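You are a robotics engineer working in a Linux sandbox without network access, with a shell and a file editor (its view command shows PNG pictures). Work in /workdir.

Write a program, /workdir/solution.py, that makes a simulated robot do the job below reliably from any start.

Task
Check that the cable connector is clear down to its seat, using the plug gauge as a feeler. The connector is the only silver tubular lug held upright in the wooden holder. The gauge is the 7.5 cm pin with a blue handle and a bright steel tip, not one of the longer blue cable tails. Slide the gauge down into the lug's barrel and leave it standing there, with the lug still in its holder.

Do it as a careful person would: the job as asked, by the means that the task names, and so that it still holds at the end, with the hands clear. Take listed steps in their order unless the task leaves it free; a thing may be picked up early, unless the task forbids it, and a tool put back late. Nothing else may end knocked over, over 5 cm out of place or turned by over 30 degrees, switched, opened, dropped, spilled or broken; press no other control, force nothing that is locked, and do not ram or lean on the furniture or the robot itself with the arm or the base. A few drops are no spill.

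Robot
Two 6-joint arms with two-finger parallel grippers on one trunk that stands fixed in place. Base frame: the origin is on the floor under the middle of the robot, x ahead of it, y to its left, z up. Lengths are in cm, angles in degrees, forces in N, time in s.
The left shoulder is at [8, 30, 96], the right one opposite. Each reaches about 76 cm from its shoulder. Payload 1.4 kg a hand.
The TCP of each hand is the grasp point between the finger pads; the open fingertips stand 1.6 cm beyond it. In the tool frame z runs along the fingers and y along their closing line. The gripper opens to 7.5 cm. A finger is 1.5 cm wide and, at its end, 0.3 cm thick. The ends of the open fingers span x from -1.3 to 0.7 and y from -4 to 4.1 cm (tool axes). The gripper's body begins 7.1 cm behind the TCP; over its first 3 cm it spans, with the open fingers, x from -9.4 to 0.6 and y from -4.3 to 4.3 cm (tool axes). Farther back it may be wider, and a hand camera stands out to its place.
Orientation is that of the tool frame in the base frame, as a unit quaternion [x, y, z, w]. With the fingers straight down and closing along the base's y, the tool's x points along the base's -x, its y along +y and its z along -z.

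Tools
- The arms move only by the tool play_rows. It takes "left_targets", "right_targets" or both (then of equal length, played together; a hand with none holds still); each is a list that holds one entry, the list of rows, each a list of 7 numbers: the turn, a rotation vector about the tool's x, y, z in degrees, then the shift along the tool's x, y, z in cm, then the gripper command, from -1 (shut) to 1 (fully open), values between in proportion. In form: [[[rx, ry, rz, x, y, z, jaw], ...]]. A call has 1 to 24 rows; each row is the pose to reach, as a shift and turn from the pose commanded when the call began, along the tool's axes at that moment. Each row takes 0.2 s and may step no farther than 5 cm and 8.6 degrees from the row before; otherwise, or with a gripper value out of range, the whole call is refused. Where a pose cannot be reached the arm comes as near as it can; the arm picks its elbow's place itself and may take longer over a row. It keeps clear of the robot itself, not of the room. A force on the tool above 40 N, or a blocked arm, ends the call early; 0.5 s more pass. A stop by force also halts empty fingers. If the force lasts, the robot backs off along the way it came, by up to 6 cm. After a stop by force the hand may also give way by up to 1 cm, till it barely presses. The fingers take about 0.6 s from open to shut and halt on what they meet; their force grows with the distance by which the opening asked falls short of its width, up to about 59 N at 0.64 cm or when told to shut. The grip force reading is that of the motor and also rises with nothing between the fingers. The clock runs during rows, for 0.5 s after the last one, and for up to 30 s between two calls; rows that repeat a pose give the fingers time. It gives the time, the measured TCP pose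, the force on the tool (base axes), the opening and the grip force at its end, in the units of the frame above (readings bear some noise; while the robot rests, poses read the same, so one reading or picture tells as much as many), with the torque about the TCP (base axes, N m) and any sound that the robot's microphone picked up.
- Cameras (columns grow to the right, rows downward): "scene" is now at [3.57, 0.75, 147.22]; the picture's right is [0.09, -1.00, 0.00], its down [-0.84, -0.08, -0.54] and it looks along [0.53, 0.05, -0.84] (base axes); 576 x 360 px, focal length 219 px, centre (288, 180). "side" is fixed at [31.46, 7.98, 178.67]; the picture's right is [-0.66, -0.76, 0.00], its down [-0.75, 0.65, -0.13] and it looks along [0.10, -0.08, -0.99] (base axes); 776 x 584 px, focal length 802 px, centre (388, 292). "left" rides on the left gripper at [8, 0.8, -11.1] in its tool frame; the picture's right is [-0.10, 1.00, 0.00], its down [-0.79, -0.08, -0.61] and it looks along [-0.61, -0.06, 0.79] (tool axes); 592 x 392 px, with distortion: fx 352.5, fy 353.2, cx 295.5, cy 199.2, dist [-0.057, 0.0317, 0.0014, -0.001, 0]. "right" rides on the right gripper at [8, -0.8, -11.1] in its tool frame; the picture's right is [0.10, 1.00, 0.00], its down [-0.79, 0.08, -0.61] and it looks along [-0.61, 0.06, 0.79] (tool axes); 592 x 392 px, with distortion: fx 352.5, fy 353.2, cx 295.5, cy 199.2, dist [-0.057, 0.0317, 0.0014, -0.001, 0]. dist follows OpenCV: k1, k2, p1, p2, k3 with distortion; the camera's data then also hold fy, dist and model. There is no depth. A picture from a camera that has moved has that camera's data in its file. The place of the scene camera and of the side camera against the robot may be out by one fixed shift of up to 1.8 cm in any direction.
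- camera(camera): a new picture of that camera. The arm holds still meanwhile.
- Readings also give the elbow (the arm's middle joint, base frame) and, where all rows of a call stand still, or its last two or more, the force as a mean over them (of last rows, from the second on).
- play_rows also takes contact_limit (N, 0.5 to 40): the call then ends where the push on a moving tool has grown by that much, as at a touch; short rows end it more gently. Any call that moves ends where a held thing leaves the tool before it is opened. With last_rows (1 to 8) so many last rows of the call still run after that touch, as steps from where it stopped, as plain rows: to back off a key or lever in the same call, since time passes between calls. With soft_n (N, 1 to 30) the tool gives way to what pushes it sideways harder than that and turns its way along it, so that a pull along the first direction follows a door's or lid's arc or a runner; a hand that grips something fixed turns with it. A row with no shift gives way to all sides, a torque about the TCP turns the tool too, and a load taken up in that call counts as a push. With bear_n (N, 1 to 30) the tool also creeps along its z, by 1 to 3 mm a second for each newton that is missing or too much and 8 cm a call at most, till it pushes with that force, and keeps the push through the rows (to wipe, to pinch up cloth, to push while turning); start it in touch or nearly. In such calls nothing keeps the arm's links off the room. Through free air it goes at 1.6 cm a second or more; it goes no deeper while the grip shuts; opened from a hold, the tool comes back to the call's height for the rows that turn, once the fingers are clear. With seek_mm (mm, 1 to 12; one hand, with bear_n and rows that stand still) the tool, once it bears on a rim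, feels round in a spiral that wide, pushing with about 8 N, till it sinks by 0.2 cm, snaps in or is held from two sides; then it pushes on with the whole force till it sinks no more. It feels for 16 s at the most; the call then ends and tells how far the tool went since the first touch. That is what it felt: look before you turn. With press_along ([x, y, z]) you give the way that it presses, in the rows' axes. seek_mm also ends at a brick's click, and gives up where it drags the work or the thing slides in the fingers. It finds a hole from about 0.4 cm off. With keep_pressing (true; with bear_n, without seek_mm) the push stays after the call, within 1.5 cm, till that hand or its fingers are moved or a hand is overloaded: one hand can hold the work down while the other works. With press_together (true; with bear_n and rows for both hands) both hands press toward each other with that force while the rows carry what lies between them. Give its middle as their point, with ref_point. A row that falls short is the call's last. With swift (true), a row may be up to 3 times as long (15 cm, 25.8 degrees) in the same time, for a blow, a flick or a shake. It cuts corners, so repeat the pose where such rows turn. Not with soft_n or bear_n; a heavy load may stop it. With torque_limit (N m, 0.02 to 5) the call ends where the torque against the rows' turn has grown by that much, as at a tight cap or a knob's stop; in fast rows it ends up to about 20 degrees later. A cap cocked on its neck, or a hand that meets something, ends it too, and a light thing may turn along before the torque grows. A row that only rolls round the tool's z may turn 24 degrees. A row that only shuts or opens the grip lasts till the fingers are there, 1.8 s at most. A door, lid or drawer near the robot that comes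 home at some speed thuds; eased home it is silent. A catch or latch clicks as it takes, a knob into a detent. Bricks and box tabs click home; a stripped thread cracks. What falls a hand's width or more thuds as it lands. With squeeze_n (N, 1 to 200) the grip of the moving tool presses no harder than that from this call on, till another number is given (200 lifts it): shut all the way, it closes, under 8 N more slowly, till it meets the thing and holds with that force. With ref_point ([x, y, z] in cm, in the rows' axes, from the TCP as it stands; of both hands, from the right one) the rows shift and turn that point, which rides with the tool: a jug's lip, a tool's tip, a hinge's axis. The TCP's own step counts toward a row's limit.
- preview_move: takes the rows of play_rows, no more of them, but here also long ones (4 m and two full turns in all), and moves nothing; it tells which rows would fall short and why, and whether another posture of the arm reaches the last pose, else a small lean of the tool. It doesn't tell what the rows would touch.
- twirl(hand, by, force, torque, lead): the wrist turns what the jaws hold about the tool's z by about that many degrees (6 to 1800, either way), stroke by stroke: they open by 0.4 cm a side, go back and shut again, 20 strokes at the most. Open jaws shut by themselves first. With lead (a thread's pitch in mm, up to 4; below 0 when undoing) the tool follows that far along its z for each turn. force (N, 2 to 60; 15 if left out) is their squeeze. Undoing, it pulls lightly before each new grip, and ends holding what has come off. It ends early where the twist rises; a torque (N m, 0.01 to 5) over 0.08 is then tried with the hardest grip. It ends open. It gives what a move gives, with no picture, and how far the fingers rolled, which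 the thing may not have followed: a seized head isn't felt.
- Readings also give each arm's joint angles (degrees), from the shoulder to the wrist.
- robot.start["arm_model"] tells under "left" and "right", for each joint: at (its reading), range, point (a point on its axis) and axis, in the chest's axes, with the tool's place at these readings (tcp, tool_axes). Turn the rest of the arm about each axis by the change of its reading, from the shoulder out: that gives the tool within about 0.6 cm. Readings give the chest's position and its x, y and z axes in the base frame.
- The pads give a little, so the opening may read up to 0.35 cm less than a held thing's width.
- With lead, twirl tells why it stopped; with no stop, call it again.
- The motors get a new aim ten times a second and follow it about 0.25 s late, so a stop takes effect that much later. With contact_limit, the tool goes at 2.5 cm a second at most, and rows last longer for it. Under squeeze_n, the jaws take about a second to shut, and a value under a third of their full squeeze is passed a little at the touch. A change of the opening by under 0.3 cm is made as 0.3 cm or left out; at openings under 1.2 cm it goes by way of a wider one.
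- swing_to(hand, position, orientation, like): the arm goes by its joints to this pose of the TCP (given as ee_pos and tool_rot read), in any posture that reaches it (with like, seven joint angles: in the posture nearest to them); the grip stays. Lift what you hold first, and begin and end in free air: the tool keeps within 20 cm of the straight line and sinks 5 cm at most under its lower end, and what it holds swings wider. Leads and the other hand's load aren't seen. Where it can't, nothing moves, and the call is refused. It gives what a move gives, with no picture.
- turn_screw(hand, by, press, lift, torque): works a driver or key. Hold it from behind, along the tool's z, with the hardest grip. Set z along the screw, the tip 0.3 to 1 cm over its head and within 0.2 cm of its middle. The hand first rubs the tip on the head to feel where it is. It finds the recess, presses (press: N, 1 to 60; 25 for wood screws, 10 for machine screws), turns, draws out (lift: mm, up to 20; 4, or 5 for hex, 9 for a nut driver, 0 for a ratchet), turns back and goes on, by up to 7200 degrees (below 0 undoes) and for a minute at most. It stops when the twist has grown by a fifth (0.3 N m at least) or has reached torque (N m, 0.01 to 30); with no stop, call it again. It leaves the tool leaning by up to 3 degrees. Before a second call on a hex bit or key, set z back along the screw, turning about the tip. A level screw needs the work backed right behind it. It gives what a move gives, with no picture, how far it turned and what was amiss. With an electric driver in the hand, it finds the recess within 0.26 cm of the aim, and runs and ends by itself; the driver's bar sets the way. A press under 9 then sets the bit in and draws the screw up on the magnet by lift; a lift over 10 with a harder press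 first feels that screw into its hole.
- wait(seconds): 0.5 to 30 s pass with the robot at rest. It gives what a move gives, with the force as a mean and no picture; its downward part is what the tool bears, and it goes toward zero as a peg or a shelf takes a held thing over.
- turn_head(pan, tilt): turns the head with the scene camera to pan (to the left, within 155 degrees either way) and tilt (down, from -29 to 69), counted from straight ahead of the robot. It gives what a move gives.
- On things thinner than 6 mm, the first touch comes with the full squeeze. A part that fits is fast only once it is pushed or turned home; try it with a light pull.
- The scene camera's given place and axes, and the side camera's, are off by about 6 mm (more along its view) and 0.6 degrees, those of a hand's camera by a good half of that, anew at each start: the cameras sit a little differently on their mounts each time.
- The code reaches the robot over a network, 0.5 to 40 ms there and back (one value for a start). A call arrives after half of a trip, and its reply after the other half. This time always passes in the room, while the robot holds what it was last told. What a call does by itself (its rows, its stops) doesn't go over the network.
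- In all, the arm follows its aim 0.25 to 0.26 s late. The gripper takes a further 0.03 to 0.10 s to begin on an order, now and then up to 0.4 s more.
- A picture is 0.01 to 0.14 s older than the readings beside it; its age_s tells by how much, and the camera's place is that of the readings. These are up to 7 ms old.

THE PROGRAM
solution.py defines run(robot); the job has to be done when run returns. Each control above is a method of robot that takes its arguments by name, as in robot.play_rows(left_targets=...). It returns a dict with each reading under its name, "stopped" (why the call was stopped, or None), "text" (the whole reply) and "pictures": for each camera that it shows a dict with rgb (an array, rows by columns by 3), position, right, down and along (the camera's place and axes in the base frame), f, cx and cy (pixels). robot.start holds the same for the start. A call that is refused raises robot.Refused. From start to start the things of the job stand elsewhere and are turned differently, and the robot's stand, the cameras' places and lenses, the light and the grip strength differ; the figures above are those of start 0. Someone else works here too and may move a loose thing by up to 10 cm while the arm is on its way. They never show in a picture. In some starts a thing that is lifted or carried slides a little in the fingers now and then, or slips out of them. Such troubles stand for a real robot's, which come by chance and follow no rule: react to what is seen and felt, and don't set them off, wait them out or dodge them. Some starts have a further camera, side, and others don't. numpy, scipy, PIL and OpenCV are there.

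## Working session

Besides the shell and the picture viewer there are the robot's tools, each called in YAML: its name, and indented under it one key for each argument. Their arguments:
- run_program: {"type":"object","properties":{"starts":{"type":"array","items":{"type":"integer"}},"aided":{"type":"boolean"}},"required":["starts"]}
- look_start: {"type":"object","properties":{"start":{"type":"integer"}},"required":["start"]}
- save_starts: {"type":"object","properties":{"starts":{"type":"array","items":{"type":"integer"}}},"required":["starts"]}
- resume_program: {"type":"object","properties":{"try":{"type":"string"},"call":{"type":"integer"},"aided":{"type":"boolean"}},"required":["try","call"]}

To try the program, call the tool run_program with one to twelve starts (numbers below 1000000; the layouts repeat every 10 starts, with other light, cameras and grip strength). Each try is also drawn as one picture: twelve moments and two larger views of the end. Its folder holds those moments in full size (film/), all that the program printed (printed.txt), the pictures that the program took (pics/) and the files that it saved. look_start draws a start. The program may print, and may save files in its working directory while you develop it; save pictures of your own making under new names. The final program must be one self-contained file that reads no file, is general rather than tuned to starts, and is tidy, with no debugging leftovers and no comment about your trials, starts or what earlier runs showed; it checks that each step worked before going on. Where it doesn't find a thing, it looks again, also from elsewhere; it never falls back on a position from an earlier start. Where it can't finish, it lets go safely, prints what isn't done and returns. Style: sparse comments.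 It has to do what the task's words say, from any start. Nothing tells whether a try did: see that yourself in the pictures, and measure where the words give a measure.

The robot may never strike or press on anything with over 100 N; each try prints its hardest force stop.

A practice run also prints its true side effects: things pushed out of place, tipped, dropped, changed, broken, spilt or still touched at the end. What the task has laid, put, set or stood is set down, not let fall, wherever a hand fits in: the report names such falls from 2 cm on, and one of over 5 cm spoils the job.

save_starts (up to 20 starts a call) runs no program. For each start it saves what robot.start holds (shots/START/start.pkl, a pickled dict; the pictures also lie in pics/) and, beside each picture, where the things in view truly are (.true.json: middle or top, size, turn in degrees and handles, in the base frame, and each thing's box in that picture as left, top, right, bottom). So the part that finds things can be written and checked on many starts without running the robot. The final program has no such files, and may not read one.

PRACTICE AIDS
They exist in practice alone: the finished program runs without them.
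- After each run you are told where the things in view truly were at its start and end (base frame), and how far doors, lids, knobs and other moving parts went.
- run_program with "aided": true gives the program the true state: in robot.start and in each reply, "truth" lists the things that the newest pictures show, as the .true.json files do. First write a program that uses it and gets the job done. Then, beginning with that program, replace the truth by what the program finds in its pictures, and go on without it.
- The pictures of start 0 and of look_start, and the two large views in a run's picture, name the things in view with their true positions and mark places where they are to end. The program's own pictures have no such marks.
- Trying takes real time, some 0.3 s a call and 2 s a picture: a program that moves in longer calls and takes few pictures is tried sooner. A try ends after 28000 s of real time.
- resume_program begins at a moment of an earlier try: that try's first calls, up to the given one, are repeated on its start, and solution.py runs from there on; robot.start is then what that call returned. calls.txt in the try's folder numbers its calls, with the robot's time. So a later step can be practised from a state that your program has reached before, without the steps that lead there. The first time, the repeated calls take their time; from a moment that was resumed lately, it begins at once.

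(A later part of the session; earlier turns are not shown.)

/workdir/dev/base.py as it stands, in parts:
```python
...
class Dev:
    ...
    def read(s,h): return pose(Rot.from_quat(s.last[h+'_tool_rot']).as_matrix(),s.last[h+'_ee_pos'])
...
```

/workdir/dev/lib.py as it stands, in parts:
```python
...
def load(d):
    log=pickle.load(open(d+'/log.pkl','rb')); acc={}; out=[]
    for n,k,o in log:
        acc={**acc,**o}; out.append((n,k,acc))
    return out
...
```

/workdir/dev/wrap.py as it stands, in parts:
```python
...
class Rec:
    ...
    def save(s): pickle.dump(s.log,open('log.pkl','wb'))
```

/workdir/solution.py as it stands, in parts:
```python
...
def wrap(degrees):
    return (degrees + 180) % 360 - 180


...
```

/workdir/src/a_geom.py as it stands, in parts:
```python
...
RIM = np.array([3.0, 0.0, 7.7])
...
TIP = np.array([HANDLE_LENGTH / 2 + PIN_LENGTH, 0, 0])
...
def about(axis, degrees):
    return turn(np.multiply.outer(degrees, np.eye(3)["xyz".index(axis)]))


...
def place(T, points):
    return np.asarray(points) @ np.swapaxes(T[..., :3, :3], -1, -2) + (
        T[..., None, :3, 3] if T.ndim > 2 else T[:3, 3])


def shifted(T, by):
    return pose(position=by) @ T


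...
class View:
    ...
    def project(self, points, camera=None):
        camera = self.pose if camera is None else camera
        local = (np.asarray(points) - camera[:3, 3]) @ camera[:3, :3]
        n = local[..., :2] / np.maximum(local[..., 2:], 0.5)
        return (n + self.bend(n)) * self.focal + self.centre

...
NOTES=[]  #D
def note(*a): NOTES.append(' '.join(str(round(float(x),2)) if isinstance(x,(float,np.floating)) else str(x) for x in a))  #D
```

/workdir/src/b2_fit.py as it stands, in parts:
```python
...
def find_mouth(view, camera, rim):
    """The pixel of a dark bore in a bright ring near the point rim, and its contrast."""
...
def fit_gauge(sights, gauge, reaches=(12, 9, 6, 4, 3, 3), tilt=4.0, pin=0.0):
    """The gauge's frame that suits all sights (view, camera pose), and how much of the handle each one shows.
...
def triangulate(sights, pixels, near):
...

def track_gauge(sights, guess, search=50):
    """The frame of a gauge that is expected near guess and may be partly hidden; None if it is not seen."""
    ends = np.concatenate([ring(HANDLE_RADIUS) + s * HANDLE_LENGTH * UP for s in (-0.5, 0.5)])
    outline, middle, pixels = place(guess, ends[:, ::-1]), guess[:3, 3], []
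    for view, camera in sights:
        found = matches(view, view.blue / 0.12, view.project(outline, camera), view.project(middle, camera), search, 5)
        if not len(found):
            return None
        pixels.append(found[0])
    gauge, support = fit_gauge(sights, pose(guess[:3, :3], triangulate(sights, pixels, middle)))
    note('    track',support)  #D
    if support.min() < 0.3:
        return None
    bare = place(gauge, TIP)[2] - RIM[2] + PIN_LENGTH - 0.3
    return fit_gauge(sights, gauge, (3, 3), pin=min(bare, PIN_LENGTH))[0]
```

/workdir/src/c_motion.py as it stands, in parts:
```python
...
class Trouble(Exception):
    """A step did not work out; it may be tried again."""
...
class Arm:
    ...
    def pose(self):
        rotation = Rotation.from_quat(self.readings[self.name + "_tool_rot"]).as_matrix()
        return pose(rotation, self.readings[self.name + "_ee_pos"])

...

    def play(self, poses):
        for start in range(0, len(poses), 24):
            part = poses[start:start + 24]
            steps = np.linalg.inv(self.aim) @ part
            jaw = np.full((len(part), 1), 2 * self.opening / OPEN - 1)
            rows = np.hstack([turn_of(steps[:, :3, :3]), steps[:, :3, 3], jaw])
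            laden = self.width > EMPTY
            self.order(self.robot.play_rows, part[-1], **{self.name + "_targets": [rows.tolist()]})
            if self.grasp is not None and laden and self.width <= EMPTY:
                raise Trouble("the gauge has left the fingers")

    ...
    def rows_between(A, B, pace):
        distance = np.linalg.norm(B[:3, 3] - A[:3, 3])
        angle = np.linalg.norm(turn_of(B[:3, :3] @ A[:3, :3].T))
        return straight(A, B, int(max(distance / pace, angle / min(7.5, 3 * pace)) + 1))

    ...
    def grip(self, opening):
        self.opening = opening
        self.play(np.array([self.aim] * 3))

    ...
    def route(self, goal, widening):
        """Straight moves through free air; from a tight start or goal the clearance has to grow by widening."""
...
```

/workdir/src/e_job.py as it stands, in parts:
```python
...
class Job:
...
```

```bash
cd /workdir; cat src/e_job.py; cat dev/wrap.py dev/e4.py
```

```text
# ---------------------------------------------------------------- the job

class Watch:
    """The free hand's camera, looking at the lug from two sides. What it finds is in the holder's frame."""

    def __init__(self, arm, posts):
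        self.arm, self.posts, self.rim = arm, list(posts), RIM

    def sight(self):
        arm, post = self.arm, self.posts[0]
        if np.linalg.norm(post - arm.aim) > 0.1:
            arm.travel(post, OPEN)
        view = arm.look()
        camera = fit_holder(view, arm.room.holder, 75)
        if camera is None:
            raise Trouble("the holder is not where it was")
        off = holder_seen(arm, view, camera, arm.room.holder) - arm.room.holder[:3, 3]
        note('    watch off',off)  #D
        if np.linalg.norm(off) > 3.2:
            raise Trouble("the holder has been moved")
        return view, camera

    def sights(self):
        first = self.sight()
        self.posts.reverse()
        return [first, self.sight()]

    def gauge(self, guess, with_rim=False):
        sights = self.sights()
        if with_rim:
            pixels, contrasts = zip(*(find_mouth(*sight, self.rim) for sight in sights))
            rim = triangulate(sights, pixels, self.rim)
            note('   rim',rim,np.array(contrasts))  #D
            if max(contrasts) < 0.3:
                raise Trouble("the lug's mouth is not seen")
            if min(contrasts) > 0.3 and np.all(np.abs(rim - RIM) < (1.1, 0.7, 0.3)):
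                self.rim = rim
        gauge = track_gauge(sights, guess)
        if gauge is None:
            raise Trouble("the gauge is not seen at the lug")
        note('   tip',place(gauge,TIP)-self.rim,'lean',np.degrees(gauge[:2,0]),'tool',self.arm.other.pose[:3,3])  #D
        return gauge

    def seated(self, gauge, play=0.0):
        """Whether the pin passes through the mouth and ends at the seat; the lug has some play in its slot."""
        depth = (self.rim - place(gauge, TIP))[2]
        miss = np.linalg.norm(np.cross(self.rim - gauge[:3, 3], gauge[:3, 0]))
        return abs(depth - BORE_DEPTH) < 0.5 + play / 3 and miss < BARREL_RADIUS + play and gauge[2, 0] < -0.88


def holder_seen(arm, view, camera, holder):
    """The holder's place as the arm reckons it; the fingers' reading is truer than the camera's direction."""
    tcp = arm.pose[:3, 3]
    return tcp - holder[:3, :3] @ place(camera @ np.linalg.inv(view.pose), tcp)


def way_back(arm):
    return 0.7 * UP - 5.5 * heading(bearing(arm.pose[:3, 2]))


class Job:
    def __init__(self, robot):
        self.robot, self.room = robot, Room()
        readings = dict(robot.start)
        self.arms = left, right = [Arm(robot, name, readings, self.room) for name in HANDS]
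        left.other, right.other = right, left
        self.bench_map, self.handles, self.scene_shift = None, [], np.zeros(3)
        self.haven = self.watch = None

    @property
    def carrier(self):
        return next((arm for arm in self.arms if arm.grasp is not None), None)

    def clear_view(self):
        for arm in self.arms:
            arm.line(pose(tool_axes(0, 10), arm.pose[:3, 3] + [-5, 0, 6]), 2)
            arm.line(arm.park_pose(), 3)

    def overview(self):
        """Finds the things roughly with the head camera."""
        for arm in self.arms:
            arm.park()
        for pan, tilt in ((0, 55), (22, 50), (-22, 50), (0, 42)):
            self.robot.turn_head(pan=pan, tilt=tilt)
            view = View(self.robot.camera(camera="scene")["pictures"]["scene"])
            view.pose = shifted(view.pose, self.scene_shift)
            holder, self.handles = spot_holder(view, self.room.bench), spot_handles(view, self.room.bench)
            note('  overview',None if holder is None else (holder[:3,3],bearing(holder[:3,0])),*self.handles)  #D
            if holder is not None:
                self.room.holder, self.bench_map = holder, BenchMap(view, self.room.bench)
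                self.room.crimper = spot_crimper(view, self.room.bench, self.bench_map.yaw)
                return
        raise Trouble("the holder is not in view")

    def close_looks(self, points, dip):
        """Pictures of the points from the hands, the best place first and then one of the other hand's."""
        plans = [(merit - 100 * i, arm, tool) for arm in self.arms
                 for i, (merit, tool) in enumerate(plan_looks(arm, points, dip))]
        for _, arm, tool in sorted(plans, key=lambda plan: -plan[0]):
            arm.other.park()
            if comfort(*arm.rate(tool, OPEN)) > 0.9:
                arm.travel(tool, OPEN)
                yield arm, arm.look()

    def survey_holder(self):
        """Finds at which end of the holder the lug stands, and what the head camera's places are out by."""
        rough, found = self.room.holder, []
        for arm, view in self.close_looks(place(rough, CORNERS), 42):
            camera = fit_holder(view, rough)
            if camera is None:
                continue
            contrasts = [find_mouth(view, camera, RIM * (end, 1, 1))[1] for end in (1, -1)]
            found.append((*holder_seen(arm, view, camera, rough), *contrasts))
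            note('   survey',arm.name,np.array(found[-1]))  #D
            *middle, here, there = np.mean(found, 0)
            if len(found) > 1 and abs(here - there) > 0.3:
                break
        if not found or abs(here - there) < 0.3:
            raise Trouble("no upright lug is seen on the holder")
        if abs(middle[2] - self.room.bench) > 1.6:
            self.room.bench = middle[2]
        self.room.holder = pose(rough[:3, :3] @ about("z", 180.0 * (there > here)), (*middle[:2], self.room.bench))
        shift = self.room.holder[:3, 3] - rough[:3, 3]
        if np.linalg.norm(shift) < 4.5:
            self.scene_shift = self.scene_shift + shift * (1, 1, 0)
            self.handles = [handle + shift for handle in self.handles]
            self.bench_map.cells += shift
            if self.room.crimper is not None:
                self.room.crimper = shifted(self.room.crimper, shift)

    def locate_gauge(self):
        around_holder = place(self.room.holder, [(9, 0, HANDLE_RADIUS), (-9, 0, HANDLE_RADIUS)])
        for rough in [*self.handles[:3], *around_holder]:
            for tried, (_, view) in enumerate(self.close_looks(rough + ring(4, 6), 55)):
                gauge = find_gauge(view, self.room.bench, rough, 12)
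                if gauge is not None:
                    middle = np.r_[gauge[:2, 3], self.room.bench + HANDLE_RADIUS]
                    return pose(gauge[:3, :3], (middle + rough) / 2 if np.linalg.norm(middle - rough) < 3.5 else middle)
                if tried == 2:
                    break
        raise Trouble("the gauge is not found")

    def pick(self, arm, gauge, options):
        """Takes the gauge by its handle. If it lies so that the chosen grasp won't do, returns how it lies."""
        grasp, bench = best_grasp(arm, gauge, options)[0], self.room.bench
        arm.other.park()
        arm.travel(shifted(gauge @ grasp, HOVER * UP), PICK_OPENING)
        for _ in range(4):
            gauge = find_gauge(arm.look(), bench, gauge[:3, 3], 7)
            if gauge is None:
                raise Trouble("the gauge is not under the hand")
            note('   hover sees',gauge[:3,3],bearing(gauge[:3,0]),'tool',arm.pose[:3,3])  #D
            higher = np.clip(gauge[2, 3] - HANDLE_RADIUS - bench, -0.7, 1)
            gauge[2, 3] = bench + HANDLE_RADIUS
            tool = gauge @ grasp
            off, twist = np.linalg.norm((tool - arm.pose)[:2, 3]), np.linalg.norm(turn_of(tool[:3, :3] @ arm.pose[:3, :3].T))
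            if at_bench(arm, tool) < min(0.5, best_grasp(arm, gauge, options)[1] - 0.1) or twist > 25 or off > 4:
                return gauge
            if off < 0.5 and twist < 3.5:
                break
            arm.settle(shifted(tool, (higher + HOVER - 0.4) * UP), 0.3, 2)
        arm.settle(shifted(tool, (higher + 1.7) * UP), 0.2, 2)
        if not arm.sink(tool[:3, 3], 3.5):
            raise Trouble("the fingers did not come down on the bench")
        arm.grip(1.8)
        arm.grip(0)
        arm.grasp, self.haven = grasp, tool
        note('   width',arm.readings[arm.name+'_grip_width'],'z',arm.pose[2,3])  #D
        if not arm.holding:
            self.let_go(arm, PICK_OPENING, LIFT)
            raise Trouble("the fingers missed the handle")
        arm.draw_back(LIFT)
        arm.look()  #D
        return None

    def set_down(self, arm, inserter):
        plan = plan_set_down(arm, inserter, *self.bench_map.spots(3.5, self.haven[:3, 3], self.room.holder))
        if plan is None:
            raise Trouble("there is no good place to lay the gauge down")
        gauge, grasp = plan
        arm.other.park()
        self.lay(arm, gauge @ grasp)
        return gauge

    def lay(self, arm, tool):
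        arm.travel(shifted(tool, HOVER * UP))
        arm.settle(shifted(tool, 2 * UP), 0.5, 1)
        if not arm.sink(tool[:3, 3], 4):
            raise Trouble("the gauge did not come down on the bench")
        self.let_go(arm, PICK_OPENING, LIFT)

    @staticmethod
    def let_go(arm, opening, way):
        arm.grasp = None
        arm.grip(opening)
        arm.draw_back(way)

    def take_gauge(self):
        """Gets the gauge into the hand that is to insert it, laying it down another way round if need be."""
        merits = {arm: plan_insertion(arm, FINAL_GRASPS[0][0])[0] for arm in self.arms}
        able = sorted((arm for arm in self.arms if merits[arm] > max(merits.values()) - 1), key=merits.get, reverse=True)
        if not able:
            raise Trouble("there is no room for a hand at the lug")
        gauge = self.locate_gauge()
        for _ in range(7):
            direct = {arm: best_grasp(arm, gauge, FINAL_GRASPS)[1] for arm in able}
            arm = max(direct, key=direct.get)
            note('  gauge',gauge[:3,3],bearing(gauge[:3,0]),{a.name:round(v,2) for a,v in direct.items()})  #D
            if direct[arm] > 0.9:
                gauge = self.pick(arm, gauge, FINAL_GRASPS)
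                if gauge is None:
                    return
                continue
            ease = {arm: best_grasp(arm, gauge, ANY_GRASPS)[1] for arm in self.arms}
            arm = max(ease, key=ease.get)
            if ease[arm] < 0.3:
                raise Trouble("the gauge lies where no hand can take it")
            gauge = self.pick(arm, gauge, ANY_GRASPS)
            if gauge is None:
                gauge = self.set_down(arm, arm if arm in able else able[0])
        raise Trouble("the gauge could not be taken the right way round")

    def insert(self, arm):
        _, facing, posts = plan_insertion(arm, arm.grasp)
        if facing is None:
            raise Trouble("there is no room for the hand at the lug")
        holder, watch = self.room.holder, Watch(arm.other, posts)
        stance = upright(place(holder, RIM), facing, *STAGING) @ arm.grasp
        arm.other.park()
        arm.travel(stance)
        self.watch = watch
        gauge = watch.gauge(np.linalg.inv(holder) @ arm.pose @ np.linalg.inv(arm.grasp), with_rim=True)
        for _ in range(30):
            before, off = arm.pose, place(gauge, TIP) - watch.rim
            focus = place(np.linalg.inv(arm.grasp), TIP)
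            tip, wide = place(before, focus), np.linalg.norm(off[:2])
            lean = holder[:3, :3] @ np.degrees(np.cross(gauge[:3, 0], -UP))
            askew = np.linalg.norm(lean)
            rim = tip - holder[:3, :3] @ off
            if watch.seated(gauge):
                self.let_go(arm, RELEASE_OPENING, way_back(arm))
                if not watch.seated(watch.gauge(gauge), LUG_PLAY):
                    raise Trouble("the gauge did not stay in the barrel")
                return
            if off[2] < 0.25 and wide < 2:
                arm.settle(shifted(before, (1.6 - off[2]) * UP), 0.3, 2, focus)
            elif wide < 0.1 + 0.12 * off[2] and off[2] < 1.4 and askew < 3.5:
                arm.sink(rim, off[2] + BORE_DEPTH + 0.8, focus)
            else:
                target = rim + UP * (1.4 if wide > 0.8 else 0.9)
                if wide > 2 and off[2] < 1.2:
                    target[:2] = (tip + (rim - tip) * (1 - 2 / wide))[:2]
                goal = pose(turn(lean * (askew > 2.5) * (1 - 0.8 / max(askew, 1))), target) @ shifted(before, -tip)
                if np.linalg.norm(turn_of(goal[:3, :3] @ stance[:3, :3].T)) > 20 or arm.linkage.solve(goal)[1] < 0:
                    raise Trouble("the gauge sits askew in the fingers")
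                arm.settle(goal, 0.08, 4, focus)
            guess = np.linalg.inv(holder) @ arm.pose @ np.linalg.inv(before) @ holder @ gauge
            gauge = watch.gauge(guess, with_rim=place(guess, TIP)[2] > RIM[2] + 1)
        raise Trouble("the pin did not go down into the barrel")

    def free_hands(self):
        """Lays a gauge that is still held down where it was taken, and brings the fingers into free air."""
        arm = self.carrier
        if arm is not None:
            tip = place(arm.pose @ np.linalg.inv(arm.grasp), TIP) - place(self.room.holder, RIM)
            at_lug = self.watch is not None and np.linalg.norm(tip[:2]) < 3.5
            if arm.width <= EMPTY:
                self.let_go(arm, PICK_OPENING, at_lug * way_back(arm))
            else:
                if at_lug:
                    arm.draw_back(max(2.5 - tip[2], 0.5) * UP)
                    arm.draw_back(way_back(arm))
                self.watch = None
                arm.other.park()
                self.lay(arm, self.haven)
        for arm in self.arms:
            if arm.pose[2, 3] < self.room.bench + 3:
                arm.draw_back(LIFT)

    def seated_after_all(self):
        watch, self.watch = self.watch, None
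        gauge = watch and track_gauge(watch.sights(), upright(watch.rim, 0, -BORE_DEPTH), 35)
        return gauge is not None and watch.seated(gauge, LUG_PLAY)

    def work(self):
        """Returns None once the job is done, or else the last trouble."""
        trouble = None
        for _ in range(ATTEMPTS):
            try:
                if trouble is None:
                    self.clear_view()
                else:
                    self.free_hands()
                    if self.seated_after_all():
                        return None
                self.overview()
                self.survey_holder()
                self.take_gauge()
                self.insert(self.carrier)
                return None
            except Trouble as error:
                trouble = error
                note('TROUBLE',error)  #D
        return trouble

    def finish(self):
        self.free_hands()
        for arm in sorted(self.arms, key=lambda arm: arm.opening < OPEN):
            arm.park()


def run(robot):
    job = Job(robot)
    trouble = job.work()
    if trouble is None:
        print("The gauge stands in the lug's barrel, down at the seat.")
    else:
        print(f"Not done: the gauge is not in the lug's barrel ({trouble}).")
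    try:
        job.finish()
    except Trouble as error:
        print(f"Not done: the hands are not back at rest ({error}).")


import pickle, time as _time
np.set_printoptions(precision=2, suppress=True, linewidth=170)
class Rec:
    def __init__(s, r): s.r=r; s.start=r.start; s.Refused=r.Refused; s.log=[('start',{},r.start)]
    def __getattr__(s, n):
        def f(**k):
            o=getattr(s.r,n)(**k); s.log.append((n,k,o)); return o
        return f
    def save(s): pickle.dump(s.log,open('log.pkl','wb'))
_run=run
def run(robot):
    robot=Rec(robot)
    try: _run(robot)
    finally:
        robot.save(); open('notes.txt','w').write('\n'.join(NOTES)+'\n')
        print([n for n in NOTES if n.startswith('TROUBLE')])
```

```bash
cd /workdir; rm -rf src_v8; cp -r src src_v8; python - <<'E'
import re
def sub(f,a,b):
    s=open(f).read(); assert s.count(a)==1,(f,a,s.count(a)); open(f,'w').write(s.replace(a,b))
sub('src/c_motion.py','''    def play(self, poses):
        for start''','''    def play(self, poses):
        poses = np.concatenate([poses, [poses[-1]] * 2])
        for start''')
sub('src/c_motion.py','self.play(np.array([self.aim] * 3))','self.play(self.aim[None])')
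sub('src/b2_fit.py','''    gauge, support = fit_gauge(sights, pose(guess[:3, :3], triangulate(sights, pixels, middle)))
    note('    track',support)  #D
    if support.min() < 0.3:
        return None
''','''    middle = triangulate(sights, pixels, middle)
    discord = np.linalg.norm([view.project(middle, camera) for view, camera in sights] - np.array(pixels), axis=1)
    gauge, support = fit_gauge(sights, pose(guess[:3, :3], middle))
    note('    track',support,discord)  #D
    if support.min() < 0.25 or discord.max() > 6:
        return None
''')
E
cat dev/sum.py; cat dev/e4.py; ls runs; ls dev
```

```text
import sys,glob,re
for d in sorted(glob.glob(f'/workdir/runs/{sys.argv[1]}_start*'),key=lambda d:int(d.split('start')[-1])):
    N=open(d+'/notes.txt').read().split('\n')
    g=lambda p:[n for n in N if n.startswith(p)]
    print(d.split('start')[-1],'picks',[n.split()[1] for n in g('   width')],'looks',len(g('   tip')),'first',re.sub(' +',' ',g('  gauge')[0].split('{')[0][7:]) if g('  gauge') else None,'| stage',re.sub(' +',' ',g('   tip')[0].split('tool')[0][6:]) if g('   tip') else None,[n[8:70] for n in g('TROUBLE')],len(g('    no route')))
_run=run
def run(robot):
    robot=Rec(robot)
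    try: _run(robot)
    finally:
        robot.save(); open('notes.txt','w').write('\n'.join(NOTES)+'\n')
        print([n for n in NOTES if n.startswith('TROUBLE')])
002_start0
003_start1
004_start0
004_start3
004_start5
004_start9
005_start23
005_start25
005_start27
005_start29
006_start0
006_start8
007_start1
007_start2
007_start3
007_start4
007_start5
007_start9
008_start0
009_start30
009_start31
009_start32
009_start33
009_start34
009_start35
009_start36
009_start37
009_start38
009_start39
010_start1040
010_start10939
010_start123457
010_start2151
010_start3262
010_start4373
010_start5484
010_start654325
010_start6595
010_start7606
010_start8717
010_start9828
011_start1040
012_start1040
base.py
build.sh
e1.py
e2.py
e3.py
e4.py
e5.py
e6.py
harvest.py
k1.py
k2.py
k3.py
lib.py
m1.png
m2.png
mont.py
o1.py
o2.py
replay.py
sum.py
t1.py
t10.py
t11.py
t12.py
t13.py
t14.py
t15.py
t16.py
t2.py
t3.py
t4.py
t5.py
t6.py
t7.py
t8.py
t9.py
v1.py
wrap.py
```

```bash
cd /workdir; python - <<'E'
def sub(f,a,b):
    s=open(f).read(); assert s.count(a)==1,(f,a,s.count(a)); open(f,'w').write(s.replace(a,b))
sub('src/e_job.py','''    def gauge(self, guess, with_rim=False):
        sights = self.sights()
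        if with_rim:
            pixels, contrasts = zip(*(find_mouth(*sight, self.rim) for sight in sights))
            rim = triangulate(sights, pixels, self.rim)
            note('   rim',rim,np.array(contrasts))  #D
            if max(contrasts) < 0.3:
                raise Trouble("the lug's mouth is not seen")
            if min(contrasts) > 0.3 and np.all(np.abs(rim - RIM) < (1.1, 0.7, 0.3)):
                self.rim = rim
        gauge = track_gauge(sights, guess)
        if gauge is None:
            raise Trouble("the gauge is not seen at the lug")
        note('   tip',place(gauge,TIP)-self.rim,'lean',np.degrees(gauge[:2,0]),'tool',self.arm.other.pose[:3,3])  #D
        return gauge
''','''    def find_rim(self, sights):
        pixels, contrasts = zip(*(find_mouth(*sight, self.rim) for sight in sights))
        rim = triangulate(sights, pixels, self.rim)
        note('   rim',rim,np.array(contrasts))  #D
        if min(contrasts) > 0.3 and np.all(np.abs(rim - RIM) < (1.1, 0.7, 0.3)):
            self.rim = rim
        return max(contrasts) > 0.3

    def gauge(self, guess, with_rim=False):
        for search in (50, 70, 90):
            sights = self.sights()
            gauge = track_gauge(sights, guess, search)
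            if gauge is not None and (not with_rim or self.find_rim(sights)):
                note('   tip',place(gauge,TIP)-self.rim,'lean',np.degrees(gauge[:2,0]),'tool',self.arm.other.pose[:3,3])  #D
                return gauge
            note('   AGAIN',gauge is None)  #D
        raise Trouble("the gauge and the lug's mouth are not seen")
''')
sub('src/e_job.py','if np.linalg.norm(off) > 3.2:','if np.linalg.norm(off) > 4:')
sub('src/b2_fit.py','def track_gauge(sights, guess, search=50):','def track_gauge(sights, guess, search):')
E
cat > dev/e7.py <<'E'
# fault injection, chosen by the gauge's true start place + a table (dev only)
FAULT=[None]
_run=run
_locate=Job.locate_gauge; _survey=Job.survey_holder; _travel=Arm.travel; _pick=Job.pick; _insert=Job.insert
DONE=set()
def once(k):
    if k in FAULT and k not in DONE:
        DONE.add(k); note('FAULT',k); return True
    return False
def locate(self):
    g=_locate(self)
    if once('gauge_moved'):
        g=pose(about('z',35)@g[:3,:3],g[:3,3]+[-4,7,0])
    if once('gauge_moved_small'):
        g=pose(about('z',-20)@g[:3,:3],g[:3,3]+[2,-3,0])
    return g
Job.locate_gauge=locate
def insert(self,arm):
    if once('holder_moved'):
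        self.room.holder=shifted(self.room.holder,(-3,8,0))
    if once('holder_moved_small'):
        self.room.holder=pose(self.room.holder[:3,:3]@about('z',10),self.room.holder[:3,3]+[-1.5,-2.5,0])
    if once('slid'):
        arm.grasp=pose(about('y',9),(0.7,0,0))@arm.grasp
    return _insert(self,arm)
Job.insert=insert
def travel(self,goal,opening=None):
    if self.grasp is not None and self.width>0.5:
        for k,frac in (('drop_early',0.3),('drop_late',0.8),('drop_end',1.0)):
            if once(k):
                chain=self.route(goal,0.2)
                P=np.concatenate([self.rows_between(a,b,2.0) for a,b in zip(chain,chain[1:])])
                self.play(P[:max(1,int(len(P)*frac))])
                self.opening=2.5; self.play(self.aim[None]); self.opening=0; self.play(self.aim[None])
    return _travel(self,goal,opening)
Arm.travel=travel
TABLE=TABLE_HERE
def run(robot):
    T=robot.start['truth']
    key=round(robot.start['left_force'][0],1),round(robot.start['right_ee_pos'][0],2)
    lug=[t for t in (T if isinstance(T,list) else T['things']) if 'lug' in str(t).lower() or 'connector' in str(t).lower()]
    note('KEY',lug[:1])
    robot=Rec(robot)
    FAULT[:]=TABLE(robot.start)
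    try: _run(robot)
    finally:
        robot.save(); open('notes.txt','w').write('\n'.join(NOTES)+'\n')
        print([n for n in NOTES if n.startswith(('TROUBLE','FAULT'))])
E
python - <<'E'
import pickle,glob
L=pickle.load(open(sorted(glob.glob('/workdir/runs/011_start*/log.pkl'))[0],'rb'))
print(L[0][2].keys()); print(L[0][2].get('truth'))
E
```

```text
Traceback (most recent call last):
  File "<stdin>", line 2, in <module>
IndexError: list index out of range
```

```bash
cd /workdir; ls runs/011_start1040 runs/010_start1040; ls shots | head -30; python - <<'E'
import json,glob
f=sorted(glob.glob('/workdir/shots/0/*.true.json')+glob.glob('/workdir/shots/0/pics/*.true.json'))
print(f); print(open(f[0]).read()[:1500])
E
```

```text
runs/010_start1040:
calls.txt
film
film.png
log.pkl
notes.txt
pics
printed.txt
solution.py

runs/011_start1040:
calls.txt
film
film.png
pics
printed.txt
solution.py
0
1
10
11
12
13
14
15
16
17
18
19
2
3
4
5
6
7
8
9
['/workdir/shots/0/pics/000_left.true.json', '/workdir/shots/0/pics/000_right.true.json', '/workdir/shots/0/pics/000_scene.true.json', '/workdir/shots/0/pics/000_side.true.json']
{"time_s": 0.0, "things": [{"name": "plug gauge", "centre": [47.6, 13.1, 84.5], "size": [7.5, 1.2, 1.1], "yaw": -152.0, "tilt": 0, "foot_top_z": [84.0, 85.1], "box": [-9, 237, 73, 305]}, {"name": "first lug barrel", "top": [52.0, -2.4, 88.7], "size": [1.0, 1.0], "yaw": -180.0}, {"name": "stripped tail", "centre": [50.0, -22.4, 84.6], "size": [12.0, 1.3, 1.2], "yaw": -90.0, "tilt": 0, "foot_top_z": [84.0, 85.2]}, {"name": "stripped tail", "centre": [55.0, -22.4, 84.6], "size": [12.0, 1.3, 1.2], "yaw": -90.0, "tilt": 0, "foot_top_z": [84.0, 85.2]}, {"name": "wire brush", "centre": [55.0, 45.0, 86.0], "size": [26.6, 3.0, 4.0], "yaw": -90.0, "tilt": 0, "foot_top_z":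 [84.0, 88.0], "handles": [[55.0, 52.6, 87.3]], "box": [532, 345, 599, 378]}, {"name": "lug holder", "centre": [52.0, -5.4, 85.5], "size": [5.0, 12.0, 3.0], "yaw": -180.0, "tilt": 0, "foot_top_z": [84.0, 87.0]}, {"name": "lug crimper pointer", "centre": [68.0, 21.5, 91.5], "moves": "turns", "axis": [1.0, 0.0, 0.0], "pivot": [69.0, 21.5, 91.5], "now": 0.0, "shut_open": [0.0, 240.0]}, {"name": "large aluminium cable lug", "centre": [52.0, -2.4, 88.2], "size": [2.1, 1.6, 6.9], "yaw": -180.0, "tilt": 0, "foot_top_z": [84.8, 91.7]}, {"name": "sleeved joint", "centre": [49.0, -65.0, 85.1], "size": [24.0, 2.5, 2.3], "yaw": -90.0, "tilt": 0, "foot_top_z": [84.0, 86.3]}, {"name": "sponge", "centre": [77.0, -35.0, 85.6], "corners": [[73.1, -38.7, 84.3], [81.9, -37.2, 84.3], [80.9, -31.3, 84.3], [72.1, -32.8, 85.7]], "top_z": 87.
```

```bash
cd /workdir; python - <<'E'
s=open('dev/e7.py').read()
i=s.index('TABLE=TABLE_HERE')
s=s[:i]+'''LUGS=np.array([(52,-2.4),(47,4.4),(47,7.5),(47,-26),(52,-16.4),(53.4,-13),(47,-14.8),(52.9,-8),(47,2.5),(62,-5.1)])
TABLE=TABLE_HERE
def run(robot):
    T=robot.start['truth']
    T=T['things'] if isinstance(T,dict) else T
    lug=[t for t in T if t['name']=='large aluminium cable lug'][0]['centre'][:2]
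    FAULT[:]=TABLE[int(np.linalg.norm(LUGS-lug,axis=1).argmin())]
    robot=Rec(robot)
    try: _run(robot)
    finally:
        robot.save(); open('notes.txt','w').write('\\n'.join(NOTES)+'\\n')
        print([n for n in NOTES if n.startswith(('TROUBLE','FAULT','   AGAIN'))])
'''
open('dev/e7.py','w').write(s)
E
cat > dev/fault.sh <<'E'
cd /workdir
(cat src/*.py dev/wrap.py; sed "s/TABLE_HERE/$1/" dev/e7.py) > solution.py
python -c "import ast;ast.parse(open('solution.py').read())"
E
sh dev/fault.sh "[['gauge_moved'],['holder_moved'],['drop_early'],['drop_late'],['drop_end'],['slid'],['holder_moved_small'],['gauge_moved_small'],['drop_late'],['drop_end']]"; tail -15 solution.py
```

```text
                self.opening=2.5; self.play(self.aim[None]); self.opening=0; self.play(self.aim[None])
    return _travel(self,goal,opening)
Arm.travel=travel
LUGS=np.array([(52,-2.4),(47,4.4),(47,7.5),(47,-26),(52,-16.4),(53.4,-13),(47,-14.8),(52.9,-8),(47,2.5),(62,-5.1)])
TABLE=[['gauge_moved'],['holder_moved'],['drop_early'],['drop_late'],['drop_end'],['slid'],['holder_moved_small'],['gauge_moved_small'],['drop_late'],['drop_end']]
def run(robot):
    T=robot.start['truth']
    T=T['things'] if isinstance(T,dict) else T
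    lug=[t for t in T if t['name']=='large aluminium cable lug'][0]['centre'][:2]
    FAULT[:]=TABLE[int(np.linalg.norm(LUGS-lug,axis=1).argmin())]
    robot=Rec(robot)
    try: _run(robot)
    finally:
        robot.save(); open('notes.txt','w').write('\n'.join(NOTES)+'\n')
        print([n for n in NOTES if n.startswith(('TROUBLE','FAULT','   AGAIN'))])
```

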